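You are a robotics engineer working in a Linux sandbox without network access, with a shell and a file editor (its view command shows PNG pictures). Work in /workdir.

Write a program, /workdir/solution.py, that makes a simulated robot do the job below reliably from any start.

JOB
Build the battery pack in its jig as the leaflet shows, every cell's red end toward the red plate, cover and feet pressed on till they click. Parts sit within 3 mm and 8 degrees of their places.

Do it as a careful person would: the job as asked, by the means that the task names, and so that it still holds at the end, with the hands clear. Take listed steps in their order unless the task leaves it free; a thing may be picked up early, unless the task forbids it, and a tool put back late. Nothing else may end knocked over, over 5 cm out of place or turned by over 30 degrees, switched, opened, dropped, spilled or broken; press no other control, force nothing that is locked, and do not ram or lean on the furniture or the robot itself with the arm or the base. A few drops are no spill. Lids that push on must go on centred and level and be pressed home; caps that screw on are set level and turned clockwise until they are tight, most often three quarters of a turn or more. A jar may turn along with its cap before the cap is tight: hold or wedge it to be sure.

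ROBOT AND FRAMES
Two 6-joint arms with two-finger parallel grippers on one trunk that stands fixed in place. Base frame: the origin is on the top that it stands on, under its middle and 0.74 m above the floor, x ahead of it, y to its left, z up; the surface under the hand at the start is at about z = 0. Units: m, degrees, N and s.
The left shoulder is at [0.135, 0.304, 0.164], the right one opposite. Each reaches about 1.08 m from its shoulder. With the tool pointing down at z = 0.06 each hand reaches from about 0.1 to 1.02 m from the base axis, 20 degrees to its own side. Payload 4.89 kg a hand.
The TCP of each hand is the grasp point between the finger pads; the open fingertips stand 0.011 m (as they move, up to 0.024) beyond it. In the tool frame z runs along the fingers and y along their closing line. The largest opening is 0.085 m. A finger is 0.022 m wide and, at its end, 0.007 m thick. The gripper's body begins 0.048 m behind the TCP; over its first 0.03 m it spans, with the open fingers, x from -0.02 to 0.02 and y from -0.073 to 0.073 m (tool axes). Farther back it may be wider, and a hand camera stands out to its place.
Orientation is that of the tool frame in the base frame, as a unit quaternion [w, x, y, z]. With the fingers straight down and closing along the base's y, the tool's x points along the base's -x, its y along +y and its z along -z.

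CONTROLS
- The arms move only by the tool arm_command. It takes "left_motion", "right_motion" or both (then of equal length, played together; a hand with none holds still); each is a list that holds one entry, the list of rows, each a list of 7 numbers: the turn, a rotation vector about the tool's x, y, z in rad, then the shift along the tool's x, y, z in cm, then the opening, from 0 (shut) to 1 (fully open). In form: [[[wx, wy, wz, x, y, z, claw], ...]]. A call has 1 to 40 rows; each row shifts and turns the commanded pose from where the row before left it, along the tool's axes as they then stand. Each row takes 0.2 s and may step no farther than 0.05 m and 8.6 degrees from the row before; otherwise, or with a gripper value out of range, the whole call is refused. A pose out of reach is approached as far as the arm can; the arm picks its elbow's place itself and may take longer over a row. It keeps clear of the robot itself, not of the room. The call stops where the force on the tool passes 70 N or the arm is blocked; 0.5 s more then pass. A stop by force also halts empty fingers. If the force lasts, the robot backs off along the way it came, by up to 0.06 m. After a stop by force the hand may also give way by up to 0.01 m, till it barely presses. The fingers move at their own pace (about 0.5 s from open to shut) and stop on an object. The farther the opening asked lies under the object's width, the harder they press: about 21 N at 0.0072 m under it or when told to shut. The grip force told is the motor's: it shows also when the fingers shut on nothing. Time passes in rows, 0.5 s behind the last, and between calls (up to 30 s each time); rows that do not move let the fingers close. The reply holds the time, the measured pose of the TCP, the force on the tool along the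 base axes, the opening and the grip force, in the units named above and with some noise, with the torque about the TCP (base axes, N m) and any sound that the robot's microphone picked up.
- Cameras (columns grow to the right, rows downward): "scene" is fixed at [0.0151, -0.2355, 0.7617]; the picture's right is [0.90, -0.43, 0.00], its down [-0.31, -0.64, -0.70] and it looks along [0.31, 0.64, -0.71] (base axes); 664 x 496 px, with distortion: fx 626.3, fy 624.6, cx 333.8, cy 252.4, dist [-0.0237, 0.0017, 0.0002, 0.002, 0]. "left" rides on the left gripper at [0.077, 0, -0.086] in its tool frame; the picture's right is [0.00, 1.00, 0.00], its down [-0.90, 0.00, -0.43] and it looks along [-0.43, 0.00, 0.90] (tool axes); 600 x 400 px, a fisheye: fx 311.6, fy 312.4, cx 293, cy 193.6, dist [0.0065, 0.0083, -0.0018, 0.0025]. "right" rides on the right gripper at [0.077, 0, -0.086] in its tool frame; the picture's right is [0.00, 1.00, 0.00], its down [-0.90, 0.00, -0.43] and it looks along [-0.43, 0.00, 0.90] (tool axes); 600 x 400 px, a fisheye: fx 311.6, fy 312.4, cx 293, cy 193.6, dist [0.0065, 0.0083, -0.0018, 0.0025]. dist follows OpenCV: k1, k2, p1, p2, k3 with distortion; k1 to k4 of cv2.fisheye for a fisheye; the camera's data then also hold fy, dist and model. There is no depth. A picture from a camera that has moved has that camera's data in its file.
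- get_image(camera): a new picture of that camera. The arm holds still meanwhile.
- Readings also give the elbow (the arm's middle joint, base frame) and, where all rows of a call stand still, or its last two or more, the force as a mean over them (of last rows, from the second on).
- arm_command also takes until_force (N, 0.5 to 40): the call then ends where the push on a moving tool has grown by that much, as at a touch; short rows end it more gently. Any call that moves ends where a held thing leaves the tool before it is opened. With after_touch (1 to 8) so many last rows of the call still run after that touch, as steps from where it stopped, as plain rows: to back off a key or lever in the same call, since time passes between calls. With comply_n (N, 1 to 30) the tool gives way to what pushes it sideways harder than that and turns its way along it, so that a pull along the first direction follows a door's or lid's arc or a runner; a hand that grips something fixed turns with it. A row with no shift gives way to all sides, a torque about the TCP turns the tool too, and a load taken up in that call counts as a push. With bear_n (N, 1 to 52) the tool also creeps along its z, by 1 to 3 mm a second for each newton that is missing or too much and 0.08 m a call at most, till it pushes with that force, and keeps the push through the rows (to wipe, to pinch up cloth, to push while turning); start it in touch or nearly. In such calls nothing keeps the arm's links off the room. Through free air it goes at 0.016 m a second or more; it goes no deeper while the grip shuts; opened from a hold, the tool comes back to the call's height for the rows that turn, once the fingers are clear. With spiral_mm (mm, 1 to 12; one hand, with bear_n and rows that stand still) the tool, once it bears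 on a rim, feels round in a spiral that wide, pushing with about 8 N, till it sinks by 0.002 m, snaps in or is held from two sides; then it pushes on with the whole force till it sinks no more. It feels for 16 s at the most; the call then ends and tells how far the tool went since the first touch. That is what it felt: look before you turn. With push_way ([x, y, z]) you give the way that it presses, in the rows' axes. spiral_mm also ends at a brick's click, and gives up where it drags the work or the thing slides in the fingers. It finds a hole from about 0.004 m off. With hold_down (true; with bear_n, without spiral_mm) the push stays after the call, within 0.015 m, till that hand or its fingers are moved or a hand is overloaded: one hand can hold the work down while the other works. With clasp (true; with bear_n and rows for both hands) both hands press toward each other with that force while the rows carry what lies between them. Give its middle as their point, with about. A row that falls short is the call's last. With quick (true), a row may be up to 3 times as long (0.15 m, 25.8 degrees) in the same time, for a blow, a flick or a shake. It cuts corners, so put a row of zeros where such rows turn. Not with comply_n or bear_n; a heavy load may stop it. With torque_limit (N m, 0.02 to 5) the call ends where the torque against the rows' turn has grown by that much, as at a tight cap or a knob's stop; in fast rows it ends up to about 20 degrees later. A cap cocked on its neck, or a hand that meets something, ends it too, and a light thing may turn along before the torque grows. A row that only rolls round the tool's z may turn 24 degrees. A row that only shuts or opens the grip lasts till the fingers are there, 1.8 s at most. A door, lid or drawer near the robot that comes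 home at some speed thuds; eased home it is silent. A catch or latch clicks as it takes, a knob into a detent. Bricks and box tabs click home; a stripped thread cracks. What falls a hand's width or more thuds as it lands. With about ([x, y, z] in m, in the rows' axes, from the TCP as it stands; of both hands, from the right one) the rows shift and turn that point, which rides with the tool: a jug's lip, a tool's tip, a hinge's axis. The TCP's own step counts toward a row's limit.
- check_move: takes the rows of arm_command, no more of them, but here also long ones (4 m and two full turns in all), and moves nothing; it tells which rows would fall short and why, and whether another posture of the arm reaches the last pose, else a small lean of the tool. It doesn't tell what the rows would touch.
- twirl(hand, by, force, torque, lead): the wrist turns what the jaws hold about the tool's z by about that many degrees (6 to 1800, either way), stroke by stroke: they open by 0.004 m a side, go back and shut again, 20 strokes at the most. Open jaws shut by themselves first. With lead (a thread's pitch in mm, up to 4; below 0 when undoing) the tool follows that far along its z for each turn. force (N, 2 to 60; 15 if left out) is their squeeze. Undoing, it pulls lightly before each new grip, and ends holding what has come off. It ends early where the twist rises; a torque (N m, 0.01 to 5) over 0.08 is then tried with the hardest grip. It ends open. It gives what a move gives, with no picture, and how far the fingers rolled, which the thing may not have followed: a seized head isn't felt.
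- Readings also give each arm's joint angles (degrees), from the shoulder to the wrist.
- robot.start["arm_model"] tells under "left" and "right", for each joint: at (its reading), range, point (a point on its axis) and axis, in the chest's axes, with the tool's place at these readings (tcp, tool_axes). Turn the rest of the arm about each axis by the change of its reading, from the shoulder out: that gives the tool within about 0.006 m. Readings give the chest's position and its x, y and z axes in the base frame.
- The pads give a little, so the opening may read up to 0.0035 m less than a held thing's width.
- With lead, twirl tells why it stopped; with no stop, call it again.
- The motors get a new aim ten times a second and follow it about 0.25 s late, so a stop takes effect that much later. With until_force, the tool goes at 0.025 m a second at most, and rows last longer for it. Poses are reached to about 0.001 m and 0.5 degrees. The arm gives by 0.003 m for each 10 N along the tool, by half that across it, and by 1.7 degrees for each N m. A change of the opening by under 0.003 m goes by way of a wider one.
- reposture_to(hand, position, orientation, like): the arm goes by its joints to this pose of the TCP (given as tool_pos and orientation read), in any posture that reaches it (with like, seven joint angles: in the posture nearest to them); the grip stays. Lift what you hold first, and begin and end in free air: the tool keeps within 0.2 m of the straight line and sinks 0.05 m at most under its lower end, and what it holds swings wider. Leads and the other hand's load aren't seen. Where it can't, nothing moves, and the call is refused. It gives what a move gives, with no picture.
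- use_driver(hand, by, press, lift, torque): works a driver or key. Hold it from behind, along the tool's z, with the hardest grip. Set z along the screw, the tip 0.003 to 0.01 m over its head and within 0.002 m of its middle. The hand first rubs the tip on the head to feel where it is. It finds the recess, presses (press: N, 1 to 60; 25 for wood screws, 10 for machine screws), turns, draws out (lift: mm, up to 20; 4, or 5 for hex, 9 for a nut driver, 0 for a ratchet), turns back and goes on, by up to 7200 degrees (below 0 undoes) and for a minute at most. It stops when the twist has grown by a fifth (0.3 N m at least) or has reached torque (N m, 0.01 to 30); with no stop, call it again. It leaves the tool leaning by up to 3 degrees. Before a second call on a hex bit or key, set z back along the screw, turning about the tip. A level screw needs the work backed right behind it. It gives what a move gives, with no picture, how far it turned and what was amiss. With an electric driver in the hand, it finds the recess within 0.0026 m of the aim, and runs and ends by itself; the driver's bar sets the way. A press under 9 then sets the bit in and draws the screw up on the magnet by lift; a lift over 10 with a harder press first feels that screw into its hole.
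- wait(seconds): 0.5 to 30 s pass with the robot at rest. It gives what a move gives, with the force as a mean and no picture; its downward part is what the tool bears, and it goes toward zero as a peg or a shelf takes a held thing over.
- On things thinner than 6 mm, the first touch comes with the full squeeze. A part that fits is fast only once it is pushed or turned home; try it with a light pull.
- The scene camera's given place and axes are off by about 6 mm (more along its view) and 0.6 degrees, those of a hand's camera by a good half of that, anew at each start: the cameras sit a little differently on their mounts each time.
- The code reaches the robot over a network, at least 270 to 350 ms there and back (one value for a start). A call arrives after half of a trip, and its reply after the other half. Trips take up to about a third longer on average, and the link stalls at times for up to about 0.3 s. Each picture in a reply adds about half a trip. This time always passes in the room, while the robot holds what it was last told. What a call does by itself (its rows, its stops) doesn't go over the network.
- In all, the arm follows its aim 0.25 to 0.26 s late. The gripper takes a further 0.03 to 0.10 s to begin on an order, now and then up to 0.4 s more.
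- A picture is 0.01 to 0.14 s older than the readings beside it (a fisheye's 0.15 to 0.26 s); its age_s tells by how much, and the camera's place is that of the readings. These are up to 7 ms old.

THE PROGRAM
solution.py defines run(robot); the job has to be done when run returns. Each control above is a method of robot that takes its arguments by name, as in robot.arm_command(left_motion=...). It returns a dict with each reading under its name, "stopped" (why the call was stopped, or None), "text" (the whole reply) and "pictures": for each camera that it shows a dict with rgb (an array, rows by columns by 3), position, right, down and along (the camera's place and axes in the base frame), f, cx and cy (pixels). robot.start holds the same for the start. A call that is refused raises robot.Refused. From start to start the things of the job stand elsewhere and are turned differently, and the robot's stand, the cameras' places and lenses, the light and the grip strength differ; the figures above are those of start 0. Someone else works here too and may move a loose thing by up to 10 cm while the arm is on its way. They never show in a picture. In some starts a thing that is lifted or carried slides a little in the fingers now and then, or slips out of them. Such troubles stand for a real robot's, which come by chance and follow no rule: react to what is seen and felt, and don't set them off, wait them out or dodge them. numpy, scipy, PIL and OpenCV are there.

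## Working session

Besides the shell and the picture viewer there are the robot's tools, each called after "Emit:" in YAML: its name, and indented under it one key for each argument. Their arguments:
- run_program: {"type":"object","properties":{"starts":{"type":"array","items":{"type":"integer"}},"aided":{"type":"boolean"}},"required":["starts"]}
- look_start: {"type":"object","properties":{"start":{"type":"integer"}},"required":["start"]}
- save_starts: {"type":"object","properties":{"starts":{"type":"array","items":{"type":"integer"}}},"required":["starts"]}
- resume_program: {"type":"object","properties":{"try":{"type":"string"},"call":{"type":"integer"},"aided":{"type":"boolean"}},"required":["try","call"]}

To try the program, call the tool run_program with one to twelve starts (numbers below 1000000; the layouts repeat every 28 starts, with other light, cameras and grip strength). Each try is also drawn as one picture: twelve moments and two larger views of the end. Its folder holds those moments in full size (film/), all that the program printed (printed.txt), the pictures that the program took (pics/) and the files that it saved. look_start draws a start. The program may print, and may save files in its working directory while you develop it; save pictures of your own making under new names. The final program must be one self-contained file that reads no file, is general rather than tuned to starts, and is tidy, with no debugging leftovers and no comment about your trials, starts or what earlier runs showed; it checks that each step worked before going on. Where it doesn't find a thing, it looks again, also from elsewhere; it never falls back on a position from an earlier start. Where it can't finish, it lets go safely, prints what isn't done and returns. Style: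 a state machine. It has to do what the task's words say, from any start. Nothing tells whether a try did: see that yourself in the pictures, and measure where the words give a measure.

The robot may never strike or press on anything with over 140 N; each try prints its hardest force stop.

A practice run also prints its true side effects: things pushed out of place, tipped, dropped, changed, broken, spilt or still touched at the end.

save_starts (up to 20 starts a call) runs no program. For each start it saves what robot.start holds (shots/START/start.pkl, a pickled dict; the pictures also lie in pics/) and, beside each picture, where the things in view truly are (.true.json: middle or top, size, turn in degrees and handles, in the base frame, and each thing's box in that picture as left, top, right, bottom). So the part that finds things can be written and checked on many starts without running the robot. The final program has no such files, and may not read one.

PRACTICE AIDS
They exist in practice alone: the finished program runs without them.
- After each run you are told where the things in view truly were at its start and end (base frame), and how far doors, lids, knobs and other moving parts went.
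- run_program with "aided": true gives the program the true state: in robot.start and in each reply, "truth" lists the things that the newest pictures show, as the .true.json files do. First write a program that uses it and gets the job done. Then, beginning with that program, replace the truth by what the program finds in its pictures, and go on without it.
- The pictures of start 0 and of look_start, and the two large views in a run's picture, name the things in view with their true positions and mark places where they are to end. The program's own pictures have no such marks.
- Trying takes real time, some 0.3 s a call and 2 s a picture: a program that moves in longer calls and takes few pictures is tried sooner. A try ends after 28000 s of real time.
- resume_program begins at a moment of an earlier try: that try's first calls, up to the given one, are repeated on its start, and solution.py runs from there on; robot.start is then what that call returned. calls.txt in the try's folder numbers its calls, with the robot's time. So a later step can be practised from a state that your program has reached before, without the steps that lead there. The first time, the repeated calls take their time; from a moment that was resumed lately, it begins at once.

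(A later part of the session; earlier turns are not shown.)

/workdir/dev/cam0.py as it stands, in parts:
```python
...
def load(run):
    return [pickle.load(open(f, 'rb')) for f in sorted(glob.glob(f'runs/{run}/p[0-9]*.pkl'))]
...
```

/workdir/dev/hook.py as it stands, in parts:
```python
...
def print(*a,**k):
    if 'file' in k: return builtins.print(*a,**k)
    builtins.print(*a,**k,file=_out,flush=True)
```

```bash
cd /workdir; cat src/e_planner.py src/f_bench.py
```

```text
# ---------------------------------------------------------------- planning

CLEAR_HEIGHT = 0.045
HOVER = 0.04
ROOM = (Boxes.spanning((-900, 900, 331, 600, -100, 1500))
        + Boxes.spanning((0, 100, -900, 300, 0, 283)).at(shift([0.286, 0, 0]) @ turn(Y, 19.3)))
BOUNDS = Boxes.spanning((-900, -450, -1500, 1500, -100, 1500), (-900, 1500, -1500, -750, -100, 1500))


def crowding(room):
    """The cost of having little room left."""
    return (np.clip(0.025 - room, 0, None) / 0.01) ** 2


@dataclass
class Transfer:
    """One way to take a part to its seat: grip is the tool's pose in the part's frame."""
    arm: Arm
    part: Part
    pinch: Pinch
    grip: np.ndarray
    target: np.ndarray
    drop: float
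    cost: float


class Planner:
    """Keeps the arms clear of each other, of themselves, of the wall and of the leaflet."""

    def __init__(self, arms):
        self.arms = arms
        leftmost = max(np.max(arm.linkage.links(arm.joints, WIDEST), (0, 1))[1] for arm in arms)
        self.room = BOUNDS + Boxes.spanning((-900, 900, leftmost / MM + 80, 1500, -100, 1500),
                                            (520, 900, -900, 900, -100, 270))

    def furnish(self, jig):
        self.room = BOUNDS + ROOM.at(jig)

    def other(self, arm):
        return self.arms[1 - self.arms.index(arm)]

    def margin(self, arm, joints, opening, other_parked=True):
        """The least room left anywhere, in metres, with the arm at these joints."""
        linkage, guards, other = arm.linkage, Linkage.GUARDS, self.other(arm)
        spare = linkage.travel_left(joints)
        valid = spare > 0
        a, b = linkage.links(joints[valid], opening)
        i, j = Linkage.OWN_PAIRS
        own = capsule_gaps((a[:, i], b[:, i], guards[i]), (a[:, j], b[:, j], guards[j])).min(-1)
        theirs = other.linkage.links(PARKED[other.side] if other_parked else other.joints, WIDEST)
        between = capsule_gaps((a[:, 2:, None], b[:, 2:, None], guards[2:, None]), (*theirs, guards)).min((-1, -2))
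        points = a[:, 2:, None] + (b - a)[:, 2:, None] * np.linspace(0, 1, 4)[:, None]
        room = (self.room.distance(points).min(-1) - Linkage.RADII[2:]).min(-1) - 0.004
        bench = (np.minimum(a, b)[:, 2:11, 2] - Linkage.RADII[2:11]).min(-1) - 0.03
        spare[valid] = np.min([spare[valid], own, between, room, bench], 0)
        return spare

    def margin_at(self, arm, poses, opening):
        return self.margin(arm, arm.linkage.joints(poses), opening)

    def route(self, arm, goal):
        """Tool poses, a row apart, along a free way through joint space to the goal joints."""
        start = arm.linkage.joints(arm.aim)
        start = arm.joints if np.isnan(start).any() else start
        opening = max(arm.opening, arm.width)
        body = hand_boxes(opening)
        corners = (body if arm.load is None else body + arm.load).corners()

        def rooms(joints):
            points = corners @ np.swapaxes(arm.linkage.tool(joints)[:, :3], 1, 2)[:, :3] \
                + arm.linkage.tool(joints)[:, None, :3, 3]
            return np.stack([self.margin(arm, joints, opening, other_parked=False),
                             points[..., 2].min(-1) - CLEAR_HEIGHT + 0.02, self.room.distance(points).min(-1)], -1)

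        ends = np.array([start, goal])
        allowed = rooms(ends) - 0.003

        def free(a, b):
            joints = np.linspace(a, b, int(abs(b - a).max() / 3) + 3)
            away = abs(joints[:, None] - ends).max(-1)[..., None] * 0.0003
            return (rooms(joints) >= np.minimum((allowed + away).min(1), 0.012)).all()

        for stops in self.detours(arm, start, goal):
            stops = [start, *stops, goal]
            if all(free(a, b) for a, b in zip(stops, stops[1:])):
                return [pose for a, b in zip(stops, stops[1:]) for pose in self.steps(arm, a, b)]
        raise Trouble(f'no free way for the {arm.side} arm')

    def detours(self, arm, start, goal):
        """Lists of joint poses to pass on the way, the shortest first."""
        yield []
        linkage, random = arm.linkage, np.random.default_rng(0)
        ends = linkage.tool(np.array([start, goal]))
        for height in (0.03, 0.08, 0.15):
            above = linkage.joints(raised(ends, height))
            if not np.isnan(above).any():
                yield list(above)
        blend = random.uniform(0, 1, (600, 2, 6))
        stops = start + (goal - start) * np.sort(blend, 1)
        stops += random.normal(size=blend.shape) * (12, 12, 18, 15, 12, 10) * random.uniform(0.2, 2, (600, 1, 1))
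        stops[::2, 1] = stops[::2, 0]
        stops = stops[(self.margin(arm, stops, WIDEST, other_parked=False) > 0.012).all(-1)]
        length = norm(stops[:, 0] - start) + norm(stops[:, 1] - stops[:, 0]) + norm(goal - stops[:, 1])
        yield from stops[np.argsort(length)[:120]]

    @staticmethod
    def steps(arm, start, goal):
        for count in range(1, 400):
            poses = arm.linkage.tool(np.linspace(start, goal, count + 1))
            moves = untwist(inverse(poses[:-1]) @ poses[1:])
            if norm(moves[:, :3]).max() < 0.04 and norm(moves[:, 3:]).max() < np.radians(7.5):
                return list(poses[1:])
        raise Trouble('the way is too long')

    def viewpoints(self, arm, target, distance):
        """Tool poses that put the target before the camera and clear of the fingers, the handiest first."""
        yaw, pitch, roll = np.array(list(product(range(0, 360, 15), (-25, -12, 0, 12, 25), (-25, -12, 0, 12, 25)))).T
        poses = shift(target) @ turn(Z, yaw) @ turn(Y, -pitch) @ turn(X, roll) @ DOWN
        sight = np.array([-np.sin(0.3), 0, np.cos(0.3)])
        poses = poses @ shift(-sight * distance - CAMERA)
        joints = arm.linkage.joints(poses)
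        fine = self.margin(arm, joints, WIDEST) > 0.015
        fine &= hand_boxes(WIDEST).at(poses).corners()[..., 2].min(-1) > CLEAR_HEIGHT
        slant = np.degrees(np.arccos(-poses[:, 2, :3] @ sight))
        cost = slant / 10 + abs(joints - arm.joints).max(-1) / 60
        return poses[fine][np.argsort(cost[fine])]

    def touches(self, arm, point, things):
        """Tool poses that rest the shut fingertips on the point, the handiest first."""
        yaw, lean = np.array(list(product(range(0, 360, 15), range(-40, 41, 10)))).T
        poses = shift(point) @ turn(Z, yaw) @ turn(Y, lean) @ shift(-0.011 * np.sign(lean)[:, None] * X)
        poses = poses @ DOWN @ shift(-fingertip(0) * Z)
        room = self.margin_at(arm, np.stack([poses, raised(poses, 0.025)]), 0).min(0)
        fine = (room > -0.004) & (hand_boxes(0).at(raised(poses, 2 * MM)).gap(things) > 0)
        cost = (lean / 15) ** 2 + abs(arm.linkage.joints(poses) - arm.joints).max(-1) / 60 + crowding(room)
        return poses[fine][np.argsort(cost[fine])]

    def transfers(self, arm, part, targets, things):
        """The ways for the arm to take the part to one of the targets without touching things, best first."""
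        kind, found = part.kind, []
        for pinch in kind.pinches:
            grips, costs = pinch.grips(kind.half[2])
            opening = (pinch.width + 2 * pinch.gap) * MM
            picks = part.pose @ grips
            lift = max(CLEAR_HEIGHT + kind.half[2] - part.pose[2, 3], 0.02)
            stages = np.stack([picks, picks @ shift(-HOVER * Z), raised(picks, lift)])
            room = self.margin_at(arm, stages, opening).min(0)
            fine = room > -0.004
            fine[fine] = hand_boxes(opening).at(picks[fine]).gap(things) > MM
            grips, costs, room, picks = grips[fine], costs[fine], room[fine], picks[fine]
            places = targets[:, None] @ grips
            lift = CLEAR_HEIGHT + kind.half[2] - targets[0, 2, 3]
            room = np.minimum(room, self.margin_at(arm, np.stack([places, raised(places, lift)]), opening).min(0))
            swing = abs(arm.linkage.joints(places) - arm.linkage.joints(picks)).max(-1)
            slant = np.degrees(np.arccos(np.clip(-places[..., 2, 2], -1, 1)))
            costs = costs + (slant / 25) ** 2 + swing / 300 + crowding(room)
            costs[~(room > -0.004)] = np.inf
            opened = hand_boxes((pinch.width + 4) * MM) + hand_boxes(pinch.width * MM)
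            for t, g in np.column_stack(np.unravel_index(np.argsort(costs, None)[:40], costs.shape)):
                drops = np.arange(0, kind.drop + 0.1, 0.5) * MM
                fits = opened.at(raised(places[t, g], drops)).gap(things) > 0.7 * MM
                if np.isfinite(costs[t, g]) and fits.any():
                    drop = drops[fits.argmax()]
                    found.append(Transfer(arm, part, pinch, grips[g], targets[t], drop, costs[t, g] + drop / (4 * MM)))
        return sorted(found, key=lambda transfer: transfer.cost)


# ---------------------------------------------------------------- what is on the bench

# The kinds that are hardest to mistake come first, so that their places are ruled out for the others.
KINDS = (CELL, COVER, PLATES['red'], PLATES['yellow'], PLATES['blue'], BOARD, FUSE, PLATES['black'], FOOT)


class Bench:
    """The jig, the loose parts and the seats, as far as they have been seen."""

    def __init__(self):
        self.jig = None
        self.parts, self.hints = [], []
        self.seats = seats()

    def loose(self, kind):
        return [part for part in self.parts if part.kind is kind]

    def missing(self, kind):
        return sum(seat.kind is kind and seat.part is None for seat in self.seats) - len(self.loose(kind))

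    def things(self, but=None):
        """Boxes round everything that the fingers must not touch."""
        parts = self.parts + [seat.part for seat in self.seats if seat.part]
        return sum((part.box for part in parts if part is not but), SHELL.at(self.jig))

    def vacant(self, part):
        """Whether the part would lie clear of the jig and of the parts that are known."""
        return part.box.gap(self.things(but=part)) > 2 * MM

    def agreement(self, part, pictures):
        """Fits the part to the pictures that show it; from 0 to 1, how well two or more of them agree."""
        kind, blind = part.kind, self.things(but=part)
        key = kind.patches[0].box.at(part.pose).corners()
        views = [picture for picture in pictures if picture.shows(key).mean() > 0.7]
        views = sorted(views, key=lambda picture: picture.pixel_size(part.pose[:3, 3]))[:4]
        if len(views) < 2:
            self.hints.append(part.pose[:3, 3])
            return 0.0
        match = fit(kind, part.pose, views, looseness(part.pose, (1.5, 1.5, 0), (0, 0, swing(kind))), blind)
        part.pose = match.pose
        return match.found * np.median([tint(kind, part.pose, view) for view in views])

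    def survey(self, pictures):
        """Adds the loose parts that the pictures show and that are still missing.

        What only one picture shows is left as a hint where to look next.
        """
        self.hints = []
        for kind in KINDS:
            missing = self.missing(kind)
            if missing <= 0:
                continue
            for picture in pictures:
                if kind not in picture.sightings:
                    picture.sightings[kind] = list(spot(kind, picture, self.jig, BENCH))
            candidates = []
            for score, pose in sorted((sighting for picture in pictures for sighting in picture.sightings[kind]),
                                      key=lambda sighting: -sighting[0]):
                part = Part(kind, pose)
                if score > 0.3 and self.vacant(part) and all(part.apart(other) > 4 * MM for other in candidates):
                    candidates.append(part)
            candidates = candidates[:3 * missing + 4]
            scores = [self.agreement(part, pictures) for part in candidates]
            print(kind.name, np.round(sorted(scores)[::-1], 2))
            for index in np.argsort(scores)[::-1]:
                if scores[index] > 0.5 and self.missing(kind) > 0 and self.vacant(candidates[index]):
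                    self.parts.append(candidates[index])
```

```bash
cd /workdir; cat src/g_job.py; cat dev/hook.py dev/drops.py dev/vis.py dev/fake.py dev/u4.py dev/sub.py dev/build.py
```

```text
# ---------------------------------------------------------------- the job

class State(Enum):
    FIND_JIG = auto()
    SEARCH = auto()
    PLAN = auto()
    APPROACH = auto()
    GRASP = auto()
    CARRY = auto()
    INSERT = auto()
    PRESS = auto()
    CHECK = auto()
    RECOVER = auto()
    FINISH = auto()
    DONE = auto()


# Where to try next, in millimetres across and along a part, when it lands on the rim of its seat.
FEELERS = ((0, 0), (0, 0), (0.8, 0), (-0.8, 0), (0, 1), (0, -1), (1.4, 0.8), (-1.4, -0.8), (1.4, -0.8), (-1.4, 0.8))


class Job:
    """The state machine: each state is a method that returns the next state."""

    def __init__(self, robot):
        self.link = Link(robot)
        self.arms = [Arm(self.link, side) for side in ('left', 'right')]
        self.planner = Planner(self.arms)
        self.bench = Bench()
        self.pictures = []
        self.transfer = None

    def run(self, state=State.FIND_JIG):
        while state is not State.DONE:
            state = self.step(state)

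    def step(self, state):
        return getattr(self, state.name.lower())()

    @property
    def seat(self):
        return next((seat for seat in self.bench.seats if seat.part is None), None)

    # -- moving and looking

    def park(self, arm):
        if abs(arm.joints - PARKED[arm.side]).max() > 5:
            arm.follow(self.planner.route(arm, np.array(PARKED[arm.side], float)), rest=0)

    def travel(self, arm, pose):
        """Takes the arm to the pose through free air, with the other arm out of the way."""
        self.park(self.planner.other(arm))
        self.arm = arm
        arm.follow(self.planner.route(arm, arm.linkage.joints(pose)))

    def look(self, target, distance, arms=None, unlike=()):
        """A picture of the target, if it can be had, from another side than the pictures in unlike."""
        for arm in arms or (self.arm, self.planner.other(self.arm)):
            poses = self.planner.viewpoints(arm, target, distance)
            if len(poses):
                alike = sum((poses[:, :3, 1] @ other.pose[:3, 0] > 0.4 for other in unlike), np.zeros(len(poses)))
                arm.opening = WIDEST
                self.travel(arm, poses[alike.argmin()])
                return [arm.picture()]
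        return []

    def calibrate(self, arm):
        """Measures from several sides how the arm's camera sits. Returns where this arm finds the jig."""
        jig, pictures = self.bench.jig, []
        for x, y, distance in ((0, 0.08, 0.18), (0.03, 0, 0.22), (0, -0.08, 0.18), (-0.02, 0.04, 0.17), (0.02, -0.05, 0.2)):
            pictures += self.look(carry(jig, (x, y, 0)), distance, [arm], pictures)
        grid = sheet(jig, *BENCH, 0, 0.01)
        arm.camera.grey *= np.median(np.vstack([picture.colours(grid)[picture.shows(grid)] for picture in pictures]), 0)
        for reach in (8 * MM, 3 * MM):
            jig, marks, miss = adjust(jig, pictures, reach, [arm.camera])
        print('calibrated', arm.side, len(pictures), marks, round(miss, 2), (untwist(arm.camera.mount) * 1000).round(1), (untwist(jig) * 1000).round(1))
        self.pictures += pictures
        return jig

    # -- states

    def find_jig(self):
        arm = self.arms[0]
        picture = Picture(self.link.readings['pictures'][arm.side], arm.camera, hand_boxes(arm.width).at(arm.pose))
        jig, score = spot_jig(picture)
        self.bench.jig = max((adjust(jig @ turn(Z, yaw), [picture], 5 * MM) for yaw in (0, 180)), key=lambda way: way[1])[0]
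        self.planner.furnish(self.bench.jig)
        first, second = (self.calibrate(arm) for arm in self.arms)
        self.bench.jig = nudge(first, difference(second, first) / 2)
        for arm, jig in zip(self.arms, (first, second)):
            arm.camera.stand = self.bench.jig @ inverse(jig)
            arm.aim = arm.camera.stand @ arm.aim
        return State.SEARCH

    def search(self):
        bench = self.bench
        grid = sheet(bench.jig, *BENCH, 0.01, 0.02)
        tried = np.zeros(grid.shape[:2])
        for looks in range(1, 21):
            views = tried + sum(picture.shows(grid) & (norm(grid - picture.eye) < 0.36) for picture in self.pictures)
            need = cv2.GaussianBlur(0.4 ** views, (0, 0), 3, borderType=cv2.BORDER_CONSTANT)
            need += sum(np.exp(-norm(grid - hint) / 0.02) for hint in bench.hints) * 0.2 ** tried
            target = grid[np.unravel_index(need.argmax(), need.shape)]
            tried += norm(grid - target) < 0.05
            self.pictures += self.look(target, 0.26, unlike=self.pictures[-1:])
            if looks >= 6:
                bench.survey(self.pictures)
                if not any(bench.missing(kind) for kind in KINDS):
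                    break
        self.pictures = []
        return State.PLAN

    def plan(self):
        seat, bench = self.seat, self.bench
        if seat is None:
            return State.FINISH
        targets = bench.jig @ seat.pose @ seat.kind.symmetries
        options = [option for part in bench.loose(seat.kind) for arm in self.arms
                   for option in self.planner.transfers(arm, part, targets, bench.things(but=part))]
        self.transfer = min(options, key=lambda option: option.cost + 1.5 * (option.arm is not self.arm))
        return State.APPROACH

    def approach(self):
        transfer = self.transfer
        arm, part = transfer.arm, transfer.part
        arm.opening = (transfer.pinch.width + 2 * transfer.pinch.gap) * MM
        self.travel(arm, part.pose @ transfer.grip @ shift(-HOVER * Z))
        match = fit(part.kind, part.pose, [arm.picture()], looseness(part.pose, (1.5, 1.5, 0), (0, 0, swing(part.kind))),
                    self.bench.things(but=part))
        print(self.seat.name, arm.side, 'hover', (difference(match.pose, part.pose) * 1000).round(1)[[0, 1, 5]], round(match.seen, 2), round(match.found, 2), true_near(self, match.pose))
        if match.found < 0.4:
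            raise Trouble('the part is not where it was seen')
        part.pose = match.pose
        return State.GRASP

    def grasp(self):
        transfer = self.transfer
        arm, part = transfer.arm, transfer.part
        pick = part.pose @ transfer.grip
        arm.slide(pick @ shift(-0.015 * Z), step=0.01, rest=1)
        if arm.feel(pick, 6, 0.005):
            raise Trouble('the fingers met something')
        arm.settle(pick, pick, (1, 0.5, 1, 1, 1, 1))
        # The fingers centre and square the part; it keeps its place only in the plane of the pads.
        transfer.grip = transfer.grip @ twist(untwist(inverse(pick) @ arm.pose) * (1, 0, 1, 0, 1, 0))
        arm.set_opening(0)
        self.confirm_hold()
        arm.load = part.kind.box.at(inverse(transfer.grip))
        arm.slide(raised(arm.aim, 0.012), step=0.004, rest=0)
        arm.slide(raised(arm.aim, CLEAR_HEIGHT + part.kind.half[2] - part.pose[2, 3] - 0.012), step=0.01, rest=0)
        self.confirm_hold()
        return State.CARRY

    def confirm_hold(self):
        if not -3.5 * MM < self.arm.width - self.transfer.pinch.width * MM < 1.5 * MM:
            raise Trouble('the part is not between the fingers')

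    def carry(self):
        transfer, seat = self.transfer, self.seat
        arm, kind = transfer.arm, seat.kind
        place = transfer.target @ transfer.grip
        floor = transfer.target[2, 3] - kind.half[2]
        self.travel(arm, raised(place, CLEAR_HEIGHT - floor))
        self.confirm_hold()
        held = arm.pose @ inverse(transfer.grip)
        picture = arm.picture()
        match = fit(kind, held, [picture], looseness(arm.pose, (1.5, 0.3, 1), (0.3, 3, 0.5)))
        jig, marks, miss = adjust(self.bench.jig, [picture], 2 * MM)
        off = difference(jig @ seat.pose, transfer.target)[:3] * (marks >= 3)
        transfer.target = shift(off * 0.7) @ transfer.target
        print('  w', arm.width, 'in hand', (untwist(inverse(arm.pose) @ match.pose @ transfer.grip) * 1000).round(1), round(match.seen, 2), round(match.found, 2),
              'jig', marks, (off[:2] * 1000).round(1), true_near(self, held))
        return State.INSERT

    def insert(self):
        transfer, seat = self.transfer, self.seat
        arm, kind = transfer.arm, seat.kind
        place = transfer.target @ transfer.grip
        height = seat.rim + 1.5 * MM - transfer.target[2, 3] + kind.half[2]
        arm.slide(raised(place, height), step=0.01)
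        arm.settle(raised(place, height), transfer.target, np.maximum(kind.slack, (0.5, 0.5, 0, 0, 0, 0)))
        log = []
        for across, along in FEELERS:
            aside = shift(transfer.target[:3, :2] @ (across * MM, along * MM)) @ place
            arm.slide(raised(aside, height), step=0.002, rest=0)
            arm.feel(raised(aside, transfer.drop or -3 * MM), 8, 0.001)
            self.confirm_hold()
            left = difference(arm.pose, place)[2]
            log.append((difference(arm.pose, place)[:3] * 1000).round(1).tolist())
            if left < transfer.drop + 1.5 * MM:
                break
            height = left + 1.5 * MM
        if kind is CELL:
            arm.settle(raised(place, transfer.drop), transfer.target, kind.slack)
        print('  insert', round(transfer.drop * 1000, 1), log, (difference(arm.pose, place)[:3] * 1000).round(1), 'clicks', self.link.clicks)
        arm.set_opening((transfer.pinch.width + 4) * MM)
        arm.load = None
        arm.slide(raised(arm.aim, 0.035), step=0.007)
        return State.CHECK if kind in PLATES.values() else State.PRESS

    def press(self):
        transfer, seat = self.transfer, self.seat
        arm, kind = transfer.arm, seat.kind
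        top = carry(self.bench.jig @ seat.pose, kind.half[2] * Z)
        touch = self.planner.touches(arm, top, self.bench.things(but=transfer.part))[0]
        arm.opening = 0
        self.travel(arm, raised(touch, 0.025))
        arm.slide(raised(touch, 0.014), step=0.006, rest=0)
        log = []
        for rub in (-1.5, 1.5, -3, 3):
            arm.feel(raised(touch, -0.012), 20 if kind in (COVER, FOOT) else 6, 0.002)
            log.append(round(difference(arm.pose, touch)[2] * 1000, 1))
            if difference(arm.pose, touch)[2] < 1.5 * MM:
                break
            arm.play([shift(transfer.target[:3, 1] * rub * MM * i / 3) @ raised(arm.aim, -1.5 * MM) for i in range(4)], free=False)
            arm.slide(raised(touch, difference(arm.pose, touch)[2] + 3 * MM), step=0.003, rest=0)
        print('  press', np.array(log), 'clicks', self.link.clicks)
        arm.slide(raised(arm.aim, 0.01), step=0.005, rest=0)
        arm.opening = 0.03
        arm.slide(raised(arm.aim, 0.025), step=0.007)
        return State.CHECK

    def check(self):
        transfer, seat = self.transfer, self.seat
        arm, kind = transfer.arm, seat.kind
        match = fit(kind, transfer.target, [arm.picture()], looseness(transfer.target, (1, 1, 1), (2, 2, 2)), self.bench.things(but=transfer.part))
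        print('  seated', (difference(match.pose, transfer.target) * 1000).round(1), round(match.seen, 2), round(match.found, 2), true_near(self, transfer.target, 0.008),
              [(t['name'][:3], t['tilt']) for t in self.link.robot.truth or [] if 'plate' in t['name'] and t['tilt']])
        self.bench.parts.remove(transfer.part)
        transfer.part.pose = self.bench.jig @ seat.pose
        seat.part = transfer.part
        return State.PLAN

    def finish(self):
        for arm in self.arms:
            self.park(arm)
        return State.DONE


def run(robot):
    Job(robot).run()
# ---- dev hook
import pickle, os, time, sys
np.set_printoptions(suppress=True, linewidth=200)
class Spy:
    def __init__(s, robot): s.r=robot; s.start=robot.start; s.Refused=robot.Refused; s.n=0; s.log=open('log.txt','w'); s.truth=robot.start.get('truth')
    def __getattr__(s, name):
        def f(**kw):
            s.n+=1
            rep=getattr(s.r,name)(**kw)
            if 'truth' in rep: s.truth=rep['truth']
            opt={k:(v if 'motion' not in k else len(v[0])) for k,v in kw.items()}
            h='left' if 'left_motion' in kw else 'right'
            if f'{h}_tool_pos' in rep:
                extra=[l for l in rep['text'].split('\n') if not l.startswith(('left','right','time','chest'))]
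                print(s.n,name,opt,'t',rep['time'],'pos',rep[h+'_tool_pos'],'F',rep[h+'_contact_force'],rep.get(h+'_mean force'),'T',rep[h+'_torque'],'w',rep[h+'_gripper_width'],rep[h+'_gripper_force'],rep['stopped'],extra,file=s.log,flush=True)
            else: print(s.n,name,opt,rep['text'][:150] if name!='get_image' else '',file=s.log,flush=True)
            return rep
        return f
def snapshot(job,state):
    b=job.bench; P=lambda p:None if p is None else (KINDS.index(p.kind),p.pose)
    t=job.transfer
    d=dict(transfer=t and t.part in b.parts and (t.arm.side,b.parts.index(t.part),t.part.kind.pinches.index(t.pinch),t.grip,t.target,t.drop,t.cost),arm=job.arm.side,state=state.name,jig=b.jig,parts=[P(p) for p in b.parts],seats=[P(s.part) for s in b.seats],
           arms=[(a.aim,a.opening,(a.camera.mount,a.camera.stand),a.camera.grey,a.load and (a.load.poses,a.load.halves)) for a in job.arms])
    os.makedirs('snap',exist_ok=True); pickle.dump(d,open(f'snap/{job.link.robot.n}_{state.name}.pkl','wb'))
def restore(job,path):
    d=pickle.load(open(path,'rb')); b=job.bench; P=lambda p:None if p is None else Part(KINDS[p[0]],p[1])
    b.jig=d['jig']; b.parts=[P(p) for p in d['parts']]; job.planner.furnish(b.jig)
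    for s,p in zip(b.seats,d['seats']): s.part=P(p)
    for a,(aim,op,m,g,load) in zip(job.arms,d['arms']): a.aim,a.opening,(a.camera.mount,a.camera.stand),a.camera.grey,a.load=aim,op,m,g,load and Boxes(*load)
    A={a.side:a for a in job.arms}; job.arm=A[d['arm']]; t=d['transfer']
    if t: p=b.parts[t[1]]; job.transfer=Transfer(A[t[0]],p,p.kind.pinches[t[2]],*t[3:])
    job.link.robot.n=int(os.path.basename(path).split('_')[0])
    return State[d['state']]
_picture=Arm.picture
def _pic(self):
    p=_picture(self); os.makedirs('pk',exist_ok=True)
    d=dict(p.data); d['rgb']=cv2.imencode('.png',d['rgb'])[1]
    pickle.dump(dict(data=d,side=self.side,pose=self.pose,width=self.width,mount=self.camera.mount,stand=self.camera.stand,grey=self.camera.grey,truth=self.link.robot.truth),open(f'pk/{self.link.robot.n}.pkl','wb'))
    return p
Arm.picture=_pic
_step=Job.step
def _st(self,state):
    print('==',self.link.robot.n,state.name,self.seat and self.seat.name,file=self.link.robot.log,flush=True)
    if self.bench.jig is not None: snapshot(self,state)
    if state.name in globals().get('STOP',()): return State.DONE
    return _step(self,state)
Job.step=_st
def make(robot):
    spy=Spy(robot); res=globals().get('RESUME')
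    if res:
        st=dict(robot.start); s0=pickle.load(open(os.path.dirname(os.path.dirname(res))+'/start.pkl','rb'))
        for k in ('arm_model','pictures','chest position'): st[k]=s0[k]
        spy.start=st; pickle.dump(s0,open('start.pkl','wb'))
    else: pickle.dump(dict(robot.start),open('start.pkl','wb'))
    job=Job(spy)
    return job,(restore(job,res) if res else State.FIND_JIG)
def run(robot):
    job,state=make(robot); job.run(state)
def true_near(job,pose,reach=0.02):
    T=[t for t in (job.link.robot.truth or []) if norm(np.array(t['centre'])-pose[:3,3])<reach and 'shell' not in t['name']]
    return [(t['name'][:8],(np.array(t['centre'])*1000-pose[:3,3]*1000).round().astype(int).tolist(),t['tilt'],t['yaw']) for t in T]
import builtins, traceback
_out=open('out.txt','w')
def print(*a,**k):
    if 'file' in k: return builtins.print(*a,**k)
    builtins.print(*a,**k,file=_out,flush=True)
KEY=lambda kind:{CELL:'lithium',COVER:'pack cover',FOOT:'pack foot',BOARD:'protection',FUSE:'thermal'}.get(kind,kind.name.split()[0]+' contact')
def drop_now(job,rng,mode):
    """practice only: lets the part go somewhere along the carry"""
    t=job.transfer; arm=t.arm; kind=t.part.kind
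    place=t.target@t.grip; goal=raised(place,CLEAR_HEIGHT-(t.target[2,3]-kind.half[2]))
    job.park(job.planner.other(arm)); poses=job.planner.route(arm,arm.linkage.joints(goal))[:34]
    k={'lift':0,'way':int(rng.integers(1,max(len(poses)-1,2))),'seat':len(poses)+2}[mode]
    poses=([arm.aim]*3 if mode=='lift' else (poses+[poses[-1]]*5)[:k+3])
    rows=arm.rows(poses); c=float(np.interp((t.pinch.width+8)*MM,*CLAW_WIDTHS))
    for r in rows[k:]: r[6]=c
    job.link.call('arm_command',**{f'{arm.side}_motion':[rows]}); arm.aim=arm.pose
    arm.opening=0; arm.play([arm.aim],2,free=False)
import sys,pickle,glob,json,time; sys.path.insert(0,'/workdir/dev')
from core import *
def save(name, rgb): cv2.imwrite(f'/workdir/view/{name}.png', np.ascontiguousarray(rgb[..., ::-1]))
def show(pic,k=1): return cv2.resize((255*np.clip(pic.rgb/pic.camera.grey*0.55,0,1)**0.75).astype(np.uint8),None,fx=k,fy=k,interpolation=cv2.INTER_CUBIC)
def draw(im,pic,kind,pose,k=1,col=(255,0,255)):
    for p in kind.patches:
        for u in pic.pixels(p.outline(pose,pic.eye)[0]): cv2.circle(im,tuple(np.int32((u+0.5)*k)),1 if k>2 else 0,col,-1)
def crop(pic,kind,poses,size=300,txt=''):
    c=pic.pixels(poses[0][:3,3]); r=max(kind.half.max()*1.25,0.016)/pic.pixel_size(poses[0][:3,3]); k=size/2/r
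    M=np.array([[k,0,size/2-k*c[0]],[0,k,size/2-k*c[1]]]); im=cv2.warpAffine(show(pic),M,(size,size),flags=cv2.INTER_CUBIC)
    for pose,col in zip(poses,[(255,0,255),(0,255,0),(255,255,0)]):
        for p in kind.patches:
            for u in pic.pixels(p.outline(pose,pic.eye)[0]): cv2.circle(im,tuple(np.int32(np.rint(M@[*u,1]))),1,col,-1)
    cv2.putText(im,txt,(2,14),0,0.45,(255,255,0)); return im
def tile(ims,n=6,name='a'):
    ims=list(ims); ims+=[ims[0]*0]*(-len(ims)%n); save(name,np.vstack([np.hstack(ims[i:i+n]) for i in range(0,len(ims),n)]))
def yaw(T): return np.degrees(np.arctan2(T[1,0],T[0,0]))
def pose_of(st,h):
    T=shift(st[h+'_tool_pos']); T[:3,:3]=Rotation.from_quat(np.roll(st[h+'_orientation'],-1)).as_matrix(); return T
np.set_printoptions(suppress=True, linewidth=200)
def rundir(r):
    a,_,b=str(r).partition('_'); return glob.glob(f'/workdir/runs/{int(a):03d}_start{b or "*"}')[0]
def loadpic(r,n,mount=None):
    d=pickle.load(open(f'{rundir(r)}/pk/{n}.pkl','rb')); d['data']['rgb']=cv2.imdecode(d['data']['rgb'],1)
    c=Camera(d['data']); c.grey=d['grey']; c.stand=d.get('stand',np.eye(4)); c.mount=d['mount'] if mount is None else mount
    p=Picture(d['data'],c,hand_boxes(d['width']).at(d['pose'])); p.tool=d['pose']; p.truth=d['truth']; p.side=d['side']; p.n=n; p.width=d['width']; return p
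def picnums(r): return sorted(int(f.split('/')[-1][:-4]) for f in glob.glob(rundir(r)+'/pk/*.pkl'))
def zoom(p,pt,r=0.028,size=300,txt=''):
    c=p.pixels(np.array(pt)); k=size/2/(r/p.pixel_size(np.array(pt)))
    M=np.array([[k,0,size/2-k*c[0]],[0,k,size/2-k*c[1]]]); im=cv2.warpAffine(show(p),M,(size,size),flags=cv2.INTER_CUBIC); cv2.putText(im,txt,(2,14),0,0.45,(255,255,0)); return im
def marks(r,state):
    return [(int(l.split()[1]),' '.join(l.split()[3:])) for l in open(rundir(r)+'/log.txt') if l.startswith('==') and l.split()[2]==state]
from vis import *
class FakeRobot:
    Refused=ValueError
    def __init__(s,n): s.start=pickle.load(open(f'/workdir/shots/{n}/start.pkl','rb'))
def truth(n):
    T={}
    for f in glob.glob(f'/workdir/shots/{n}/pics/*.true.json'):
        for t in json.load(open(f))['things']: T[(t['name'],tuple(t['centre']))]=t
    return list(T.values())
def part_of(t):
    n=t['name']; y=t['yaw']
    if 'contact plate' in n: k=PLATES[n.split()[0]]
    elif 'thermal fuse' in n: k=FUSE; y+=90
    elif 'protection' in n: k=BOARD; y+=90
    elif 'lithium cell' in n: k=CELL; y+=90
    elif n=='pack cover': k=COVER; y+=90
    elif n=='pack foot': k=FOOT
    else: return None
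    return Part(k,shift([*t['centre'][:2],k.stands*MM+k.half[2]])@turn(Z,y))
def world(n):
    return shift([0.2396,0.42 if n%28 in(12,15,16,20,22) else 0.22,0]),[p for p in map(part_of,truth(n)) if p]
def describe(t):
    pk=t.part.pose@t.grip; pl=t.target@t.grip
    return f"{t.arm.side[0]}{'E' if t.pinch.cost else ''}{np.degrees(np.arccos(-pk[2,2].clip(-1,1))):.0f}/{np.degrees(np.arccos(-pl[2,2].clip(-1,1))):.0f}d{t.drop*1000:.0f}c{t.cost:.0f}"
from fake import *
for n in map(int,sys.argv[1:]) if sys.argv[1:] else range(28):
    L=Link(FakeRobot(n)); arms=[Arm(L,'left'),Arm(L,'right')]; P=Planner(arms); J,parts=world(n); P.furnish(J); o=[]; t0=time.time()
    for seat in seats():
        c=[]
        for p in [p for p in parts if p.kind is seat.kind and not hasattr(p,'done')][:2]:
            th=SHELL.at(J)
            for q in parts:
                if q is not p: th=th+q.box
            for a in arms: c+=P.transfers(a,p,J@seat.pose@p.kind.symmetries,th)[:1]
        if not c: o.append(seat.name+':NONE'); continue
        t=min(c,key=lambda t:t.cost); t.part.done=1; t.part.pose=J@seat.pose; o.append(describe(t))
    print(n,*o,f'{time.time()-t0:.0f}s',flush=True)
import glob
def sub(k,a,b):
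    p=glob.glob(f'/workdir/src/{k}_*.py')[0] if len(k)==1 else k
    s=open(p).read(); assert s.count(a)>=1,(p,a); open(p,'w').write(s.replace(a,b))
def between(k,a,b,new):
    """replace from the start of a up to (not including) b"""
    p=glob.glob(f'/workdir/src/{k}_*.py')[0]
    s=open(p).read(); i=s.index(a); j=s.index(b,i+1) if b else len(s); open(p,'w').write(s[:i]+new+s[j:])
import sys,glob
parts=sorted(glob.glob('/workdir/src/[a-z]_*.py'))
src=''.join(open(p).read() for p in parts)
open('/workdir/dev/core.py','w').write(src)
out=src+''.join('\n\n'+open(p).read() for p in sys.argv[1:])
open('/workdir/solution.py','w').write(out.rstrip()+'\n')
```

View /workdir/start0/pics/000_scene.png

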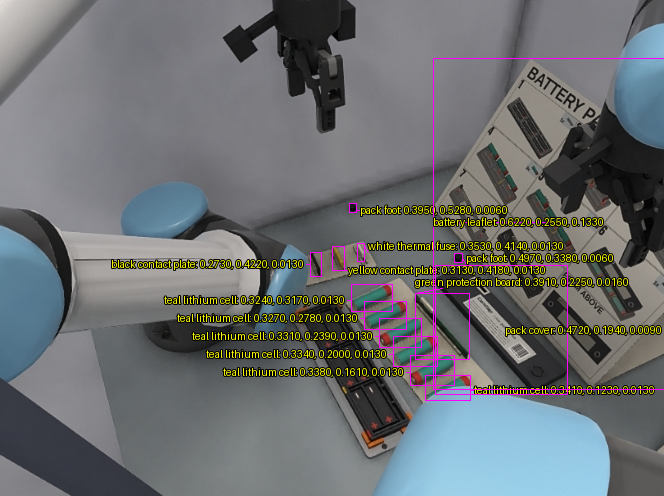

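```bash
cd /workdir; cat dev/w7.py; cat dev/w6.py | head -40; python3 - <<'E'
import pickle
d=pickle.load(open('runs/019_start0/drops.pkl','rb'))
print(len(d), d[0].keys()); x=d[0]
for k,v in x.items():
    print(k, str(v)[:600])
E
ls runs | tr '\n' ' '; ls runs/016_start9/snap | head -20
```

```text
from vis import *
rows={k:[] for k in ('fuse top','rack','rib','connector','label','flat fuse','bench')}
def col(p,pose,pts):
    P=carry(pose,np.array(pts)*MM)
    if p.shows(P).all() and norm(P[0]-p.eye)<0.33:
        c=p.colours(P[None])[0].mean(0); return [c.mean(),*np.log(c[::2]/c[1])]
for d in sorted(glob.glob('/workdir/runs/01[56]_start*')):
    r=d[-2:].lstrip('t'); r=d.split('/')[-1][:3]+'_'+r
    f=sorted(glob.glob(d+'/snap/*_PLAN.pkl'),key=lambda f:int(f.split('/')[-1].split('_')[0]))
    if not f: continue
    s=pickle.load(open(f[0],'rb')); N=int(f[0].split('/')[-1].split('_')[0]); parts={KINDS[k].name:p for k,p in s['parts']}
    for n in [n for n in picnums(r) if n<=N]:
        p=loadpic(r,n); a=s['arms'][p.side=='right']; p.camera.mount,p.camera.stand=a[2]; p.camera.grey=a[3]
        for name,part,pts in (('fuse top','fuse',[(0,y,8.5) for y in(-7,0,7)]),('rack','red plate',[(-19,y,-9.25) for y in(-7,0,7)]),('rib','red plate',[(19,y,-9.25) for y in(-7,0,7)]),('connector','board',[(0,y,14) for y in(25,35,45)]),('label','cover',[(-21,y,6.2) for y in(-30,0,30)])):
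            if part in parts and (c:=col(p,parts[part],pts)): rows[name].append(c)
for r in ('19_0','19_13'):
    e=pickle.load(open(rundir(r)+'/drops.pkl','rb'))[5]
    for n in e['ns']: rows['flat fuse'].append(col(loadpic(r,n),shift(e['truth']['centre']),[(0,0,2)]))
for k,v in rows.items():
    if v: print(k,len(v),*[np.percentile(np.array(v)[:,i],(3,15,50,85,97)).round(2) for i in range(3)])
from vis import *
ims=[]
def ev(r): return pickle.load(open(rundir(r)+'/drops.pkl','rb'))
def boost(im,g): return np.uint8(np.clip((im/255.)**g*255*(1.6 if g<1 else 1.25),0,255))
for r,i in (('19_0',5),('19_13',5),('19_0',13),('19_13',13),('19_0',14),('19_9',4)):
    e=ev(r)[i]; t=e['truth']; print(t['name'],t['centre'],t['yaw'],t['tilt'],t['size'],t['foot_top_z'])
    for n in e['ns']:
        p=loadpic(r,n); im=zoom(p,t['centre'],{5:0.02,4:0.075}.get(i,0.012),190); ims.append(boost(im,0.8) if i>12 else boost(im,2) if i==5 else im)
tile(ims,8)
15 dict_keys(['kind', 'ns', 'truth', 'mode', 'jig', 'parts', 'was', 'hand'])
kind 7
ns [52, 54, 56, 58]
truth {'name': 'black contact plate', 'centre': [0.256, 0.37, 0.003], 'size': [0.005, 0.04, 0.018], 'yaw': -87.0, 'tilt': 90, 'foot_top_z': [0.0, 0.005]}
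mode way
jig [[ 9.99999622e-01 -8.69943564e-04  0.00000000e+00  2.39945419e-01]
 [ 8.69943564e-04  9.99999622e-01  0.00000000e+00  2.20202988e-01]
 [ 0.00000000e+00  0.00000000e+00  1.00000000e+00  0.00000000e+00]
 [ 0.00000000e+00  0.00000000e+00  0.00000000e+00  1.00000000e+00]]
parts [(0, array([[ 0.0888059 ,  0.99604895,  0.        ,  0.33064678],
       [-0.99604895,  0.0888059 ,  0.        ,  0.23939973],
       [ 0.        ,  0.        ,  1.        ,  0.0132    ],
       [ 0.        ,  0.        ,  0.        ,  1.        ]])), (0, array([[-0.08638131, -0.99626215,  0.        ,  0.33420251],
       [ 0.99626215, -0.08638131,  0.        ,  0.20051236],
       [ 0.        ,  0.        ,  1.        ,  0.0132    ],
       [ 0.        ,  0.        ,  0.        ,  1.        ]])), (0, array([[-0.08910519, -0.99602222,  0.        ,  0.32386653],
       [ 0.99602222, -0.08910519
was [[-0.99564803 -0.0931934   0.          0.27276173]
 [ 0.0931934  -0.99564803  0.          0.42186086]
 [ 0.          0.          1.          0.01325   ]
 [ 0.          0.          0.          1.        ]]
hand [[ 9.99988188e-01  4.86045647e-03  5.72094303e-06  2.23730280e-01]
 [ 4.86045819e-03 -9.99986188e-01 -1.99998582e-03  3.70366335e-01]
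 [-3.99998000e-06  1.99999000e-03 -9.99998000e-01  6.03000000e-02]
 [ 0.00000000e+00  0.00000000e+00  0.00000000e+00  1.00000000e+00]]
002_start2 004_start0 005_start0 006_start0 007_start0 008_start0 009_start1 010_start1 011_start1 012_start1 013_start2 014_start2 015_start12 015_start3 015_start4 015_start5 015_start6 015_start7 016_start0 016_start1 016_start10 016_start11 016_start13 016_start15 016_start17 016_start2 016_start8 016_start9 017_start1 017_start15 018_start1 019_start0 019_start13 019_start9 020_start0 106_CARRY.pkl
108_INSERT.pkl
113_CHECK.pkl
114_APPROACH.pkl
114_PLAN.pkl
116_GRASP.pkl
122_CARRY.pkl
124_INSERT.pkl
133_PRESS.pkl
138_CHECK.pkl
139_APPROACH.pkl
139_PLAN.pkl
141_GRASP.pkl
149_CARRY.pkl
151_INSERT.pkl
157_PRESS.pkl
162_CHECK.pkl
163_APPROACH.pkl
163_PLAN.pkl
165_GRASP.pkl
```

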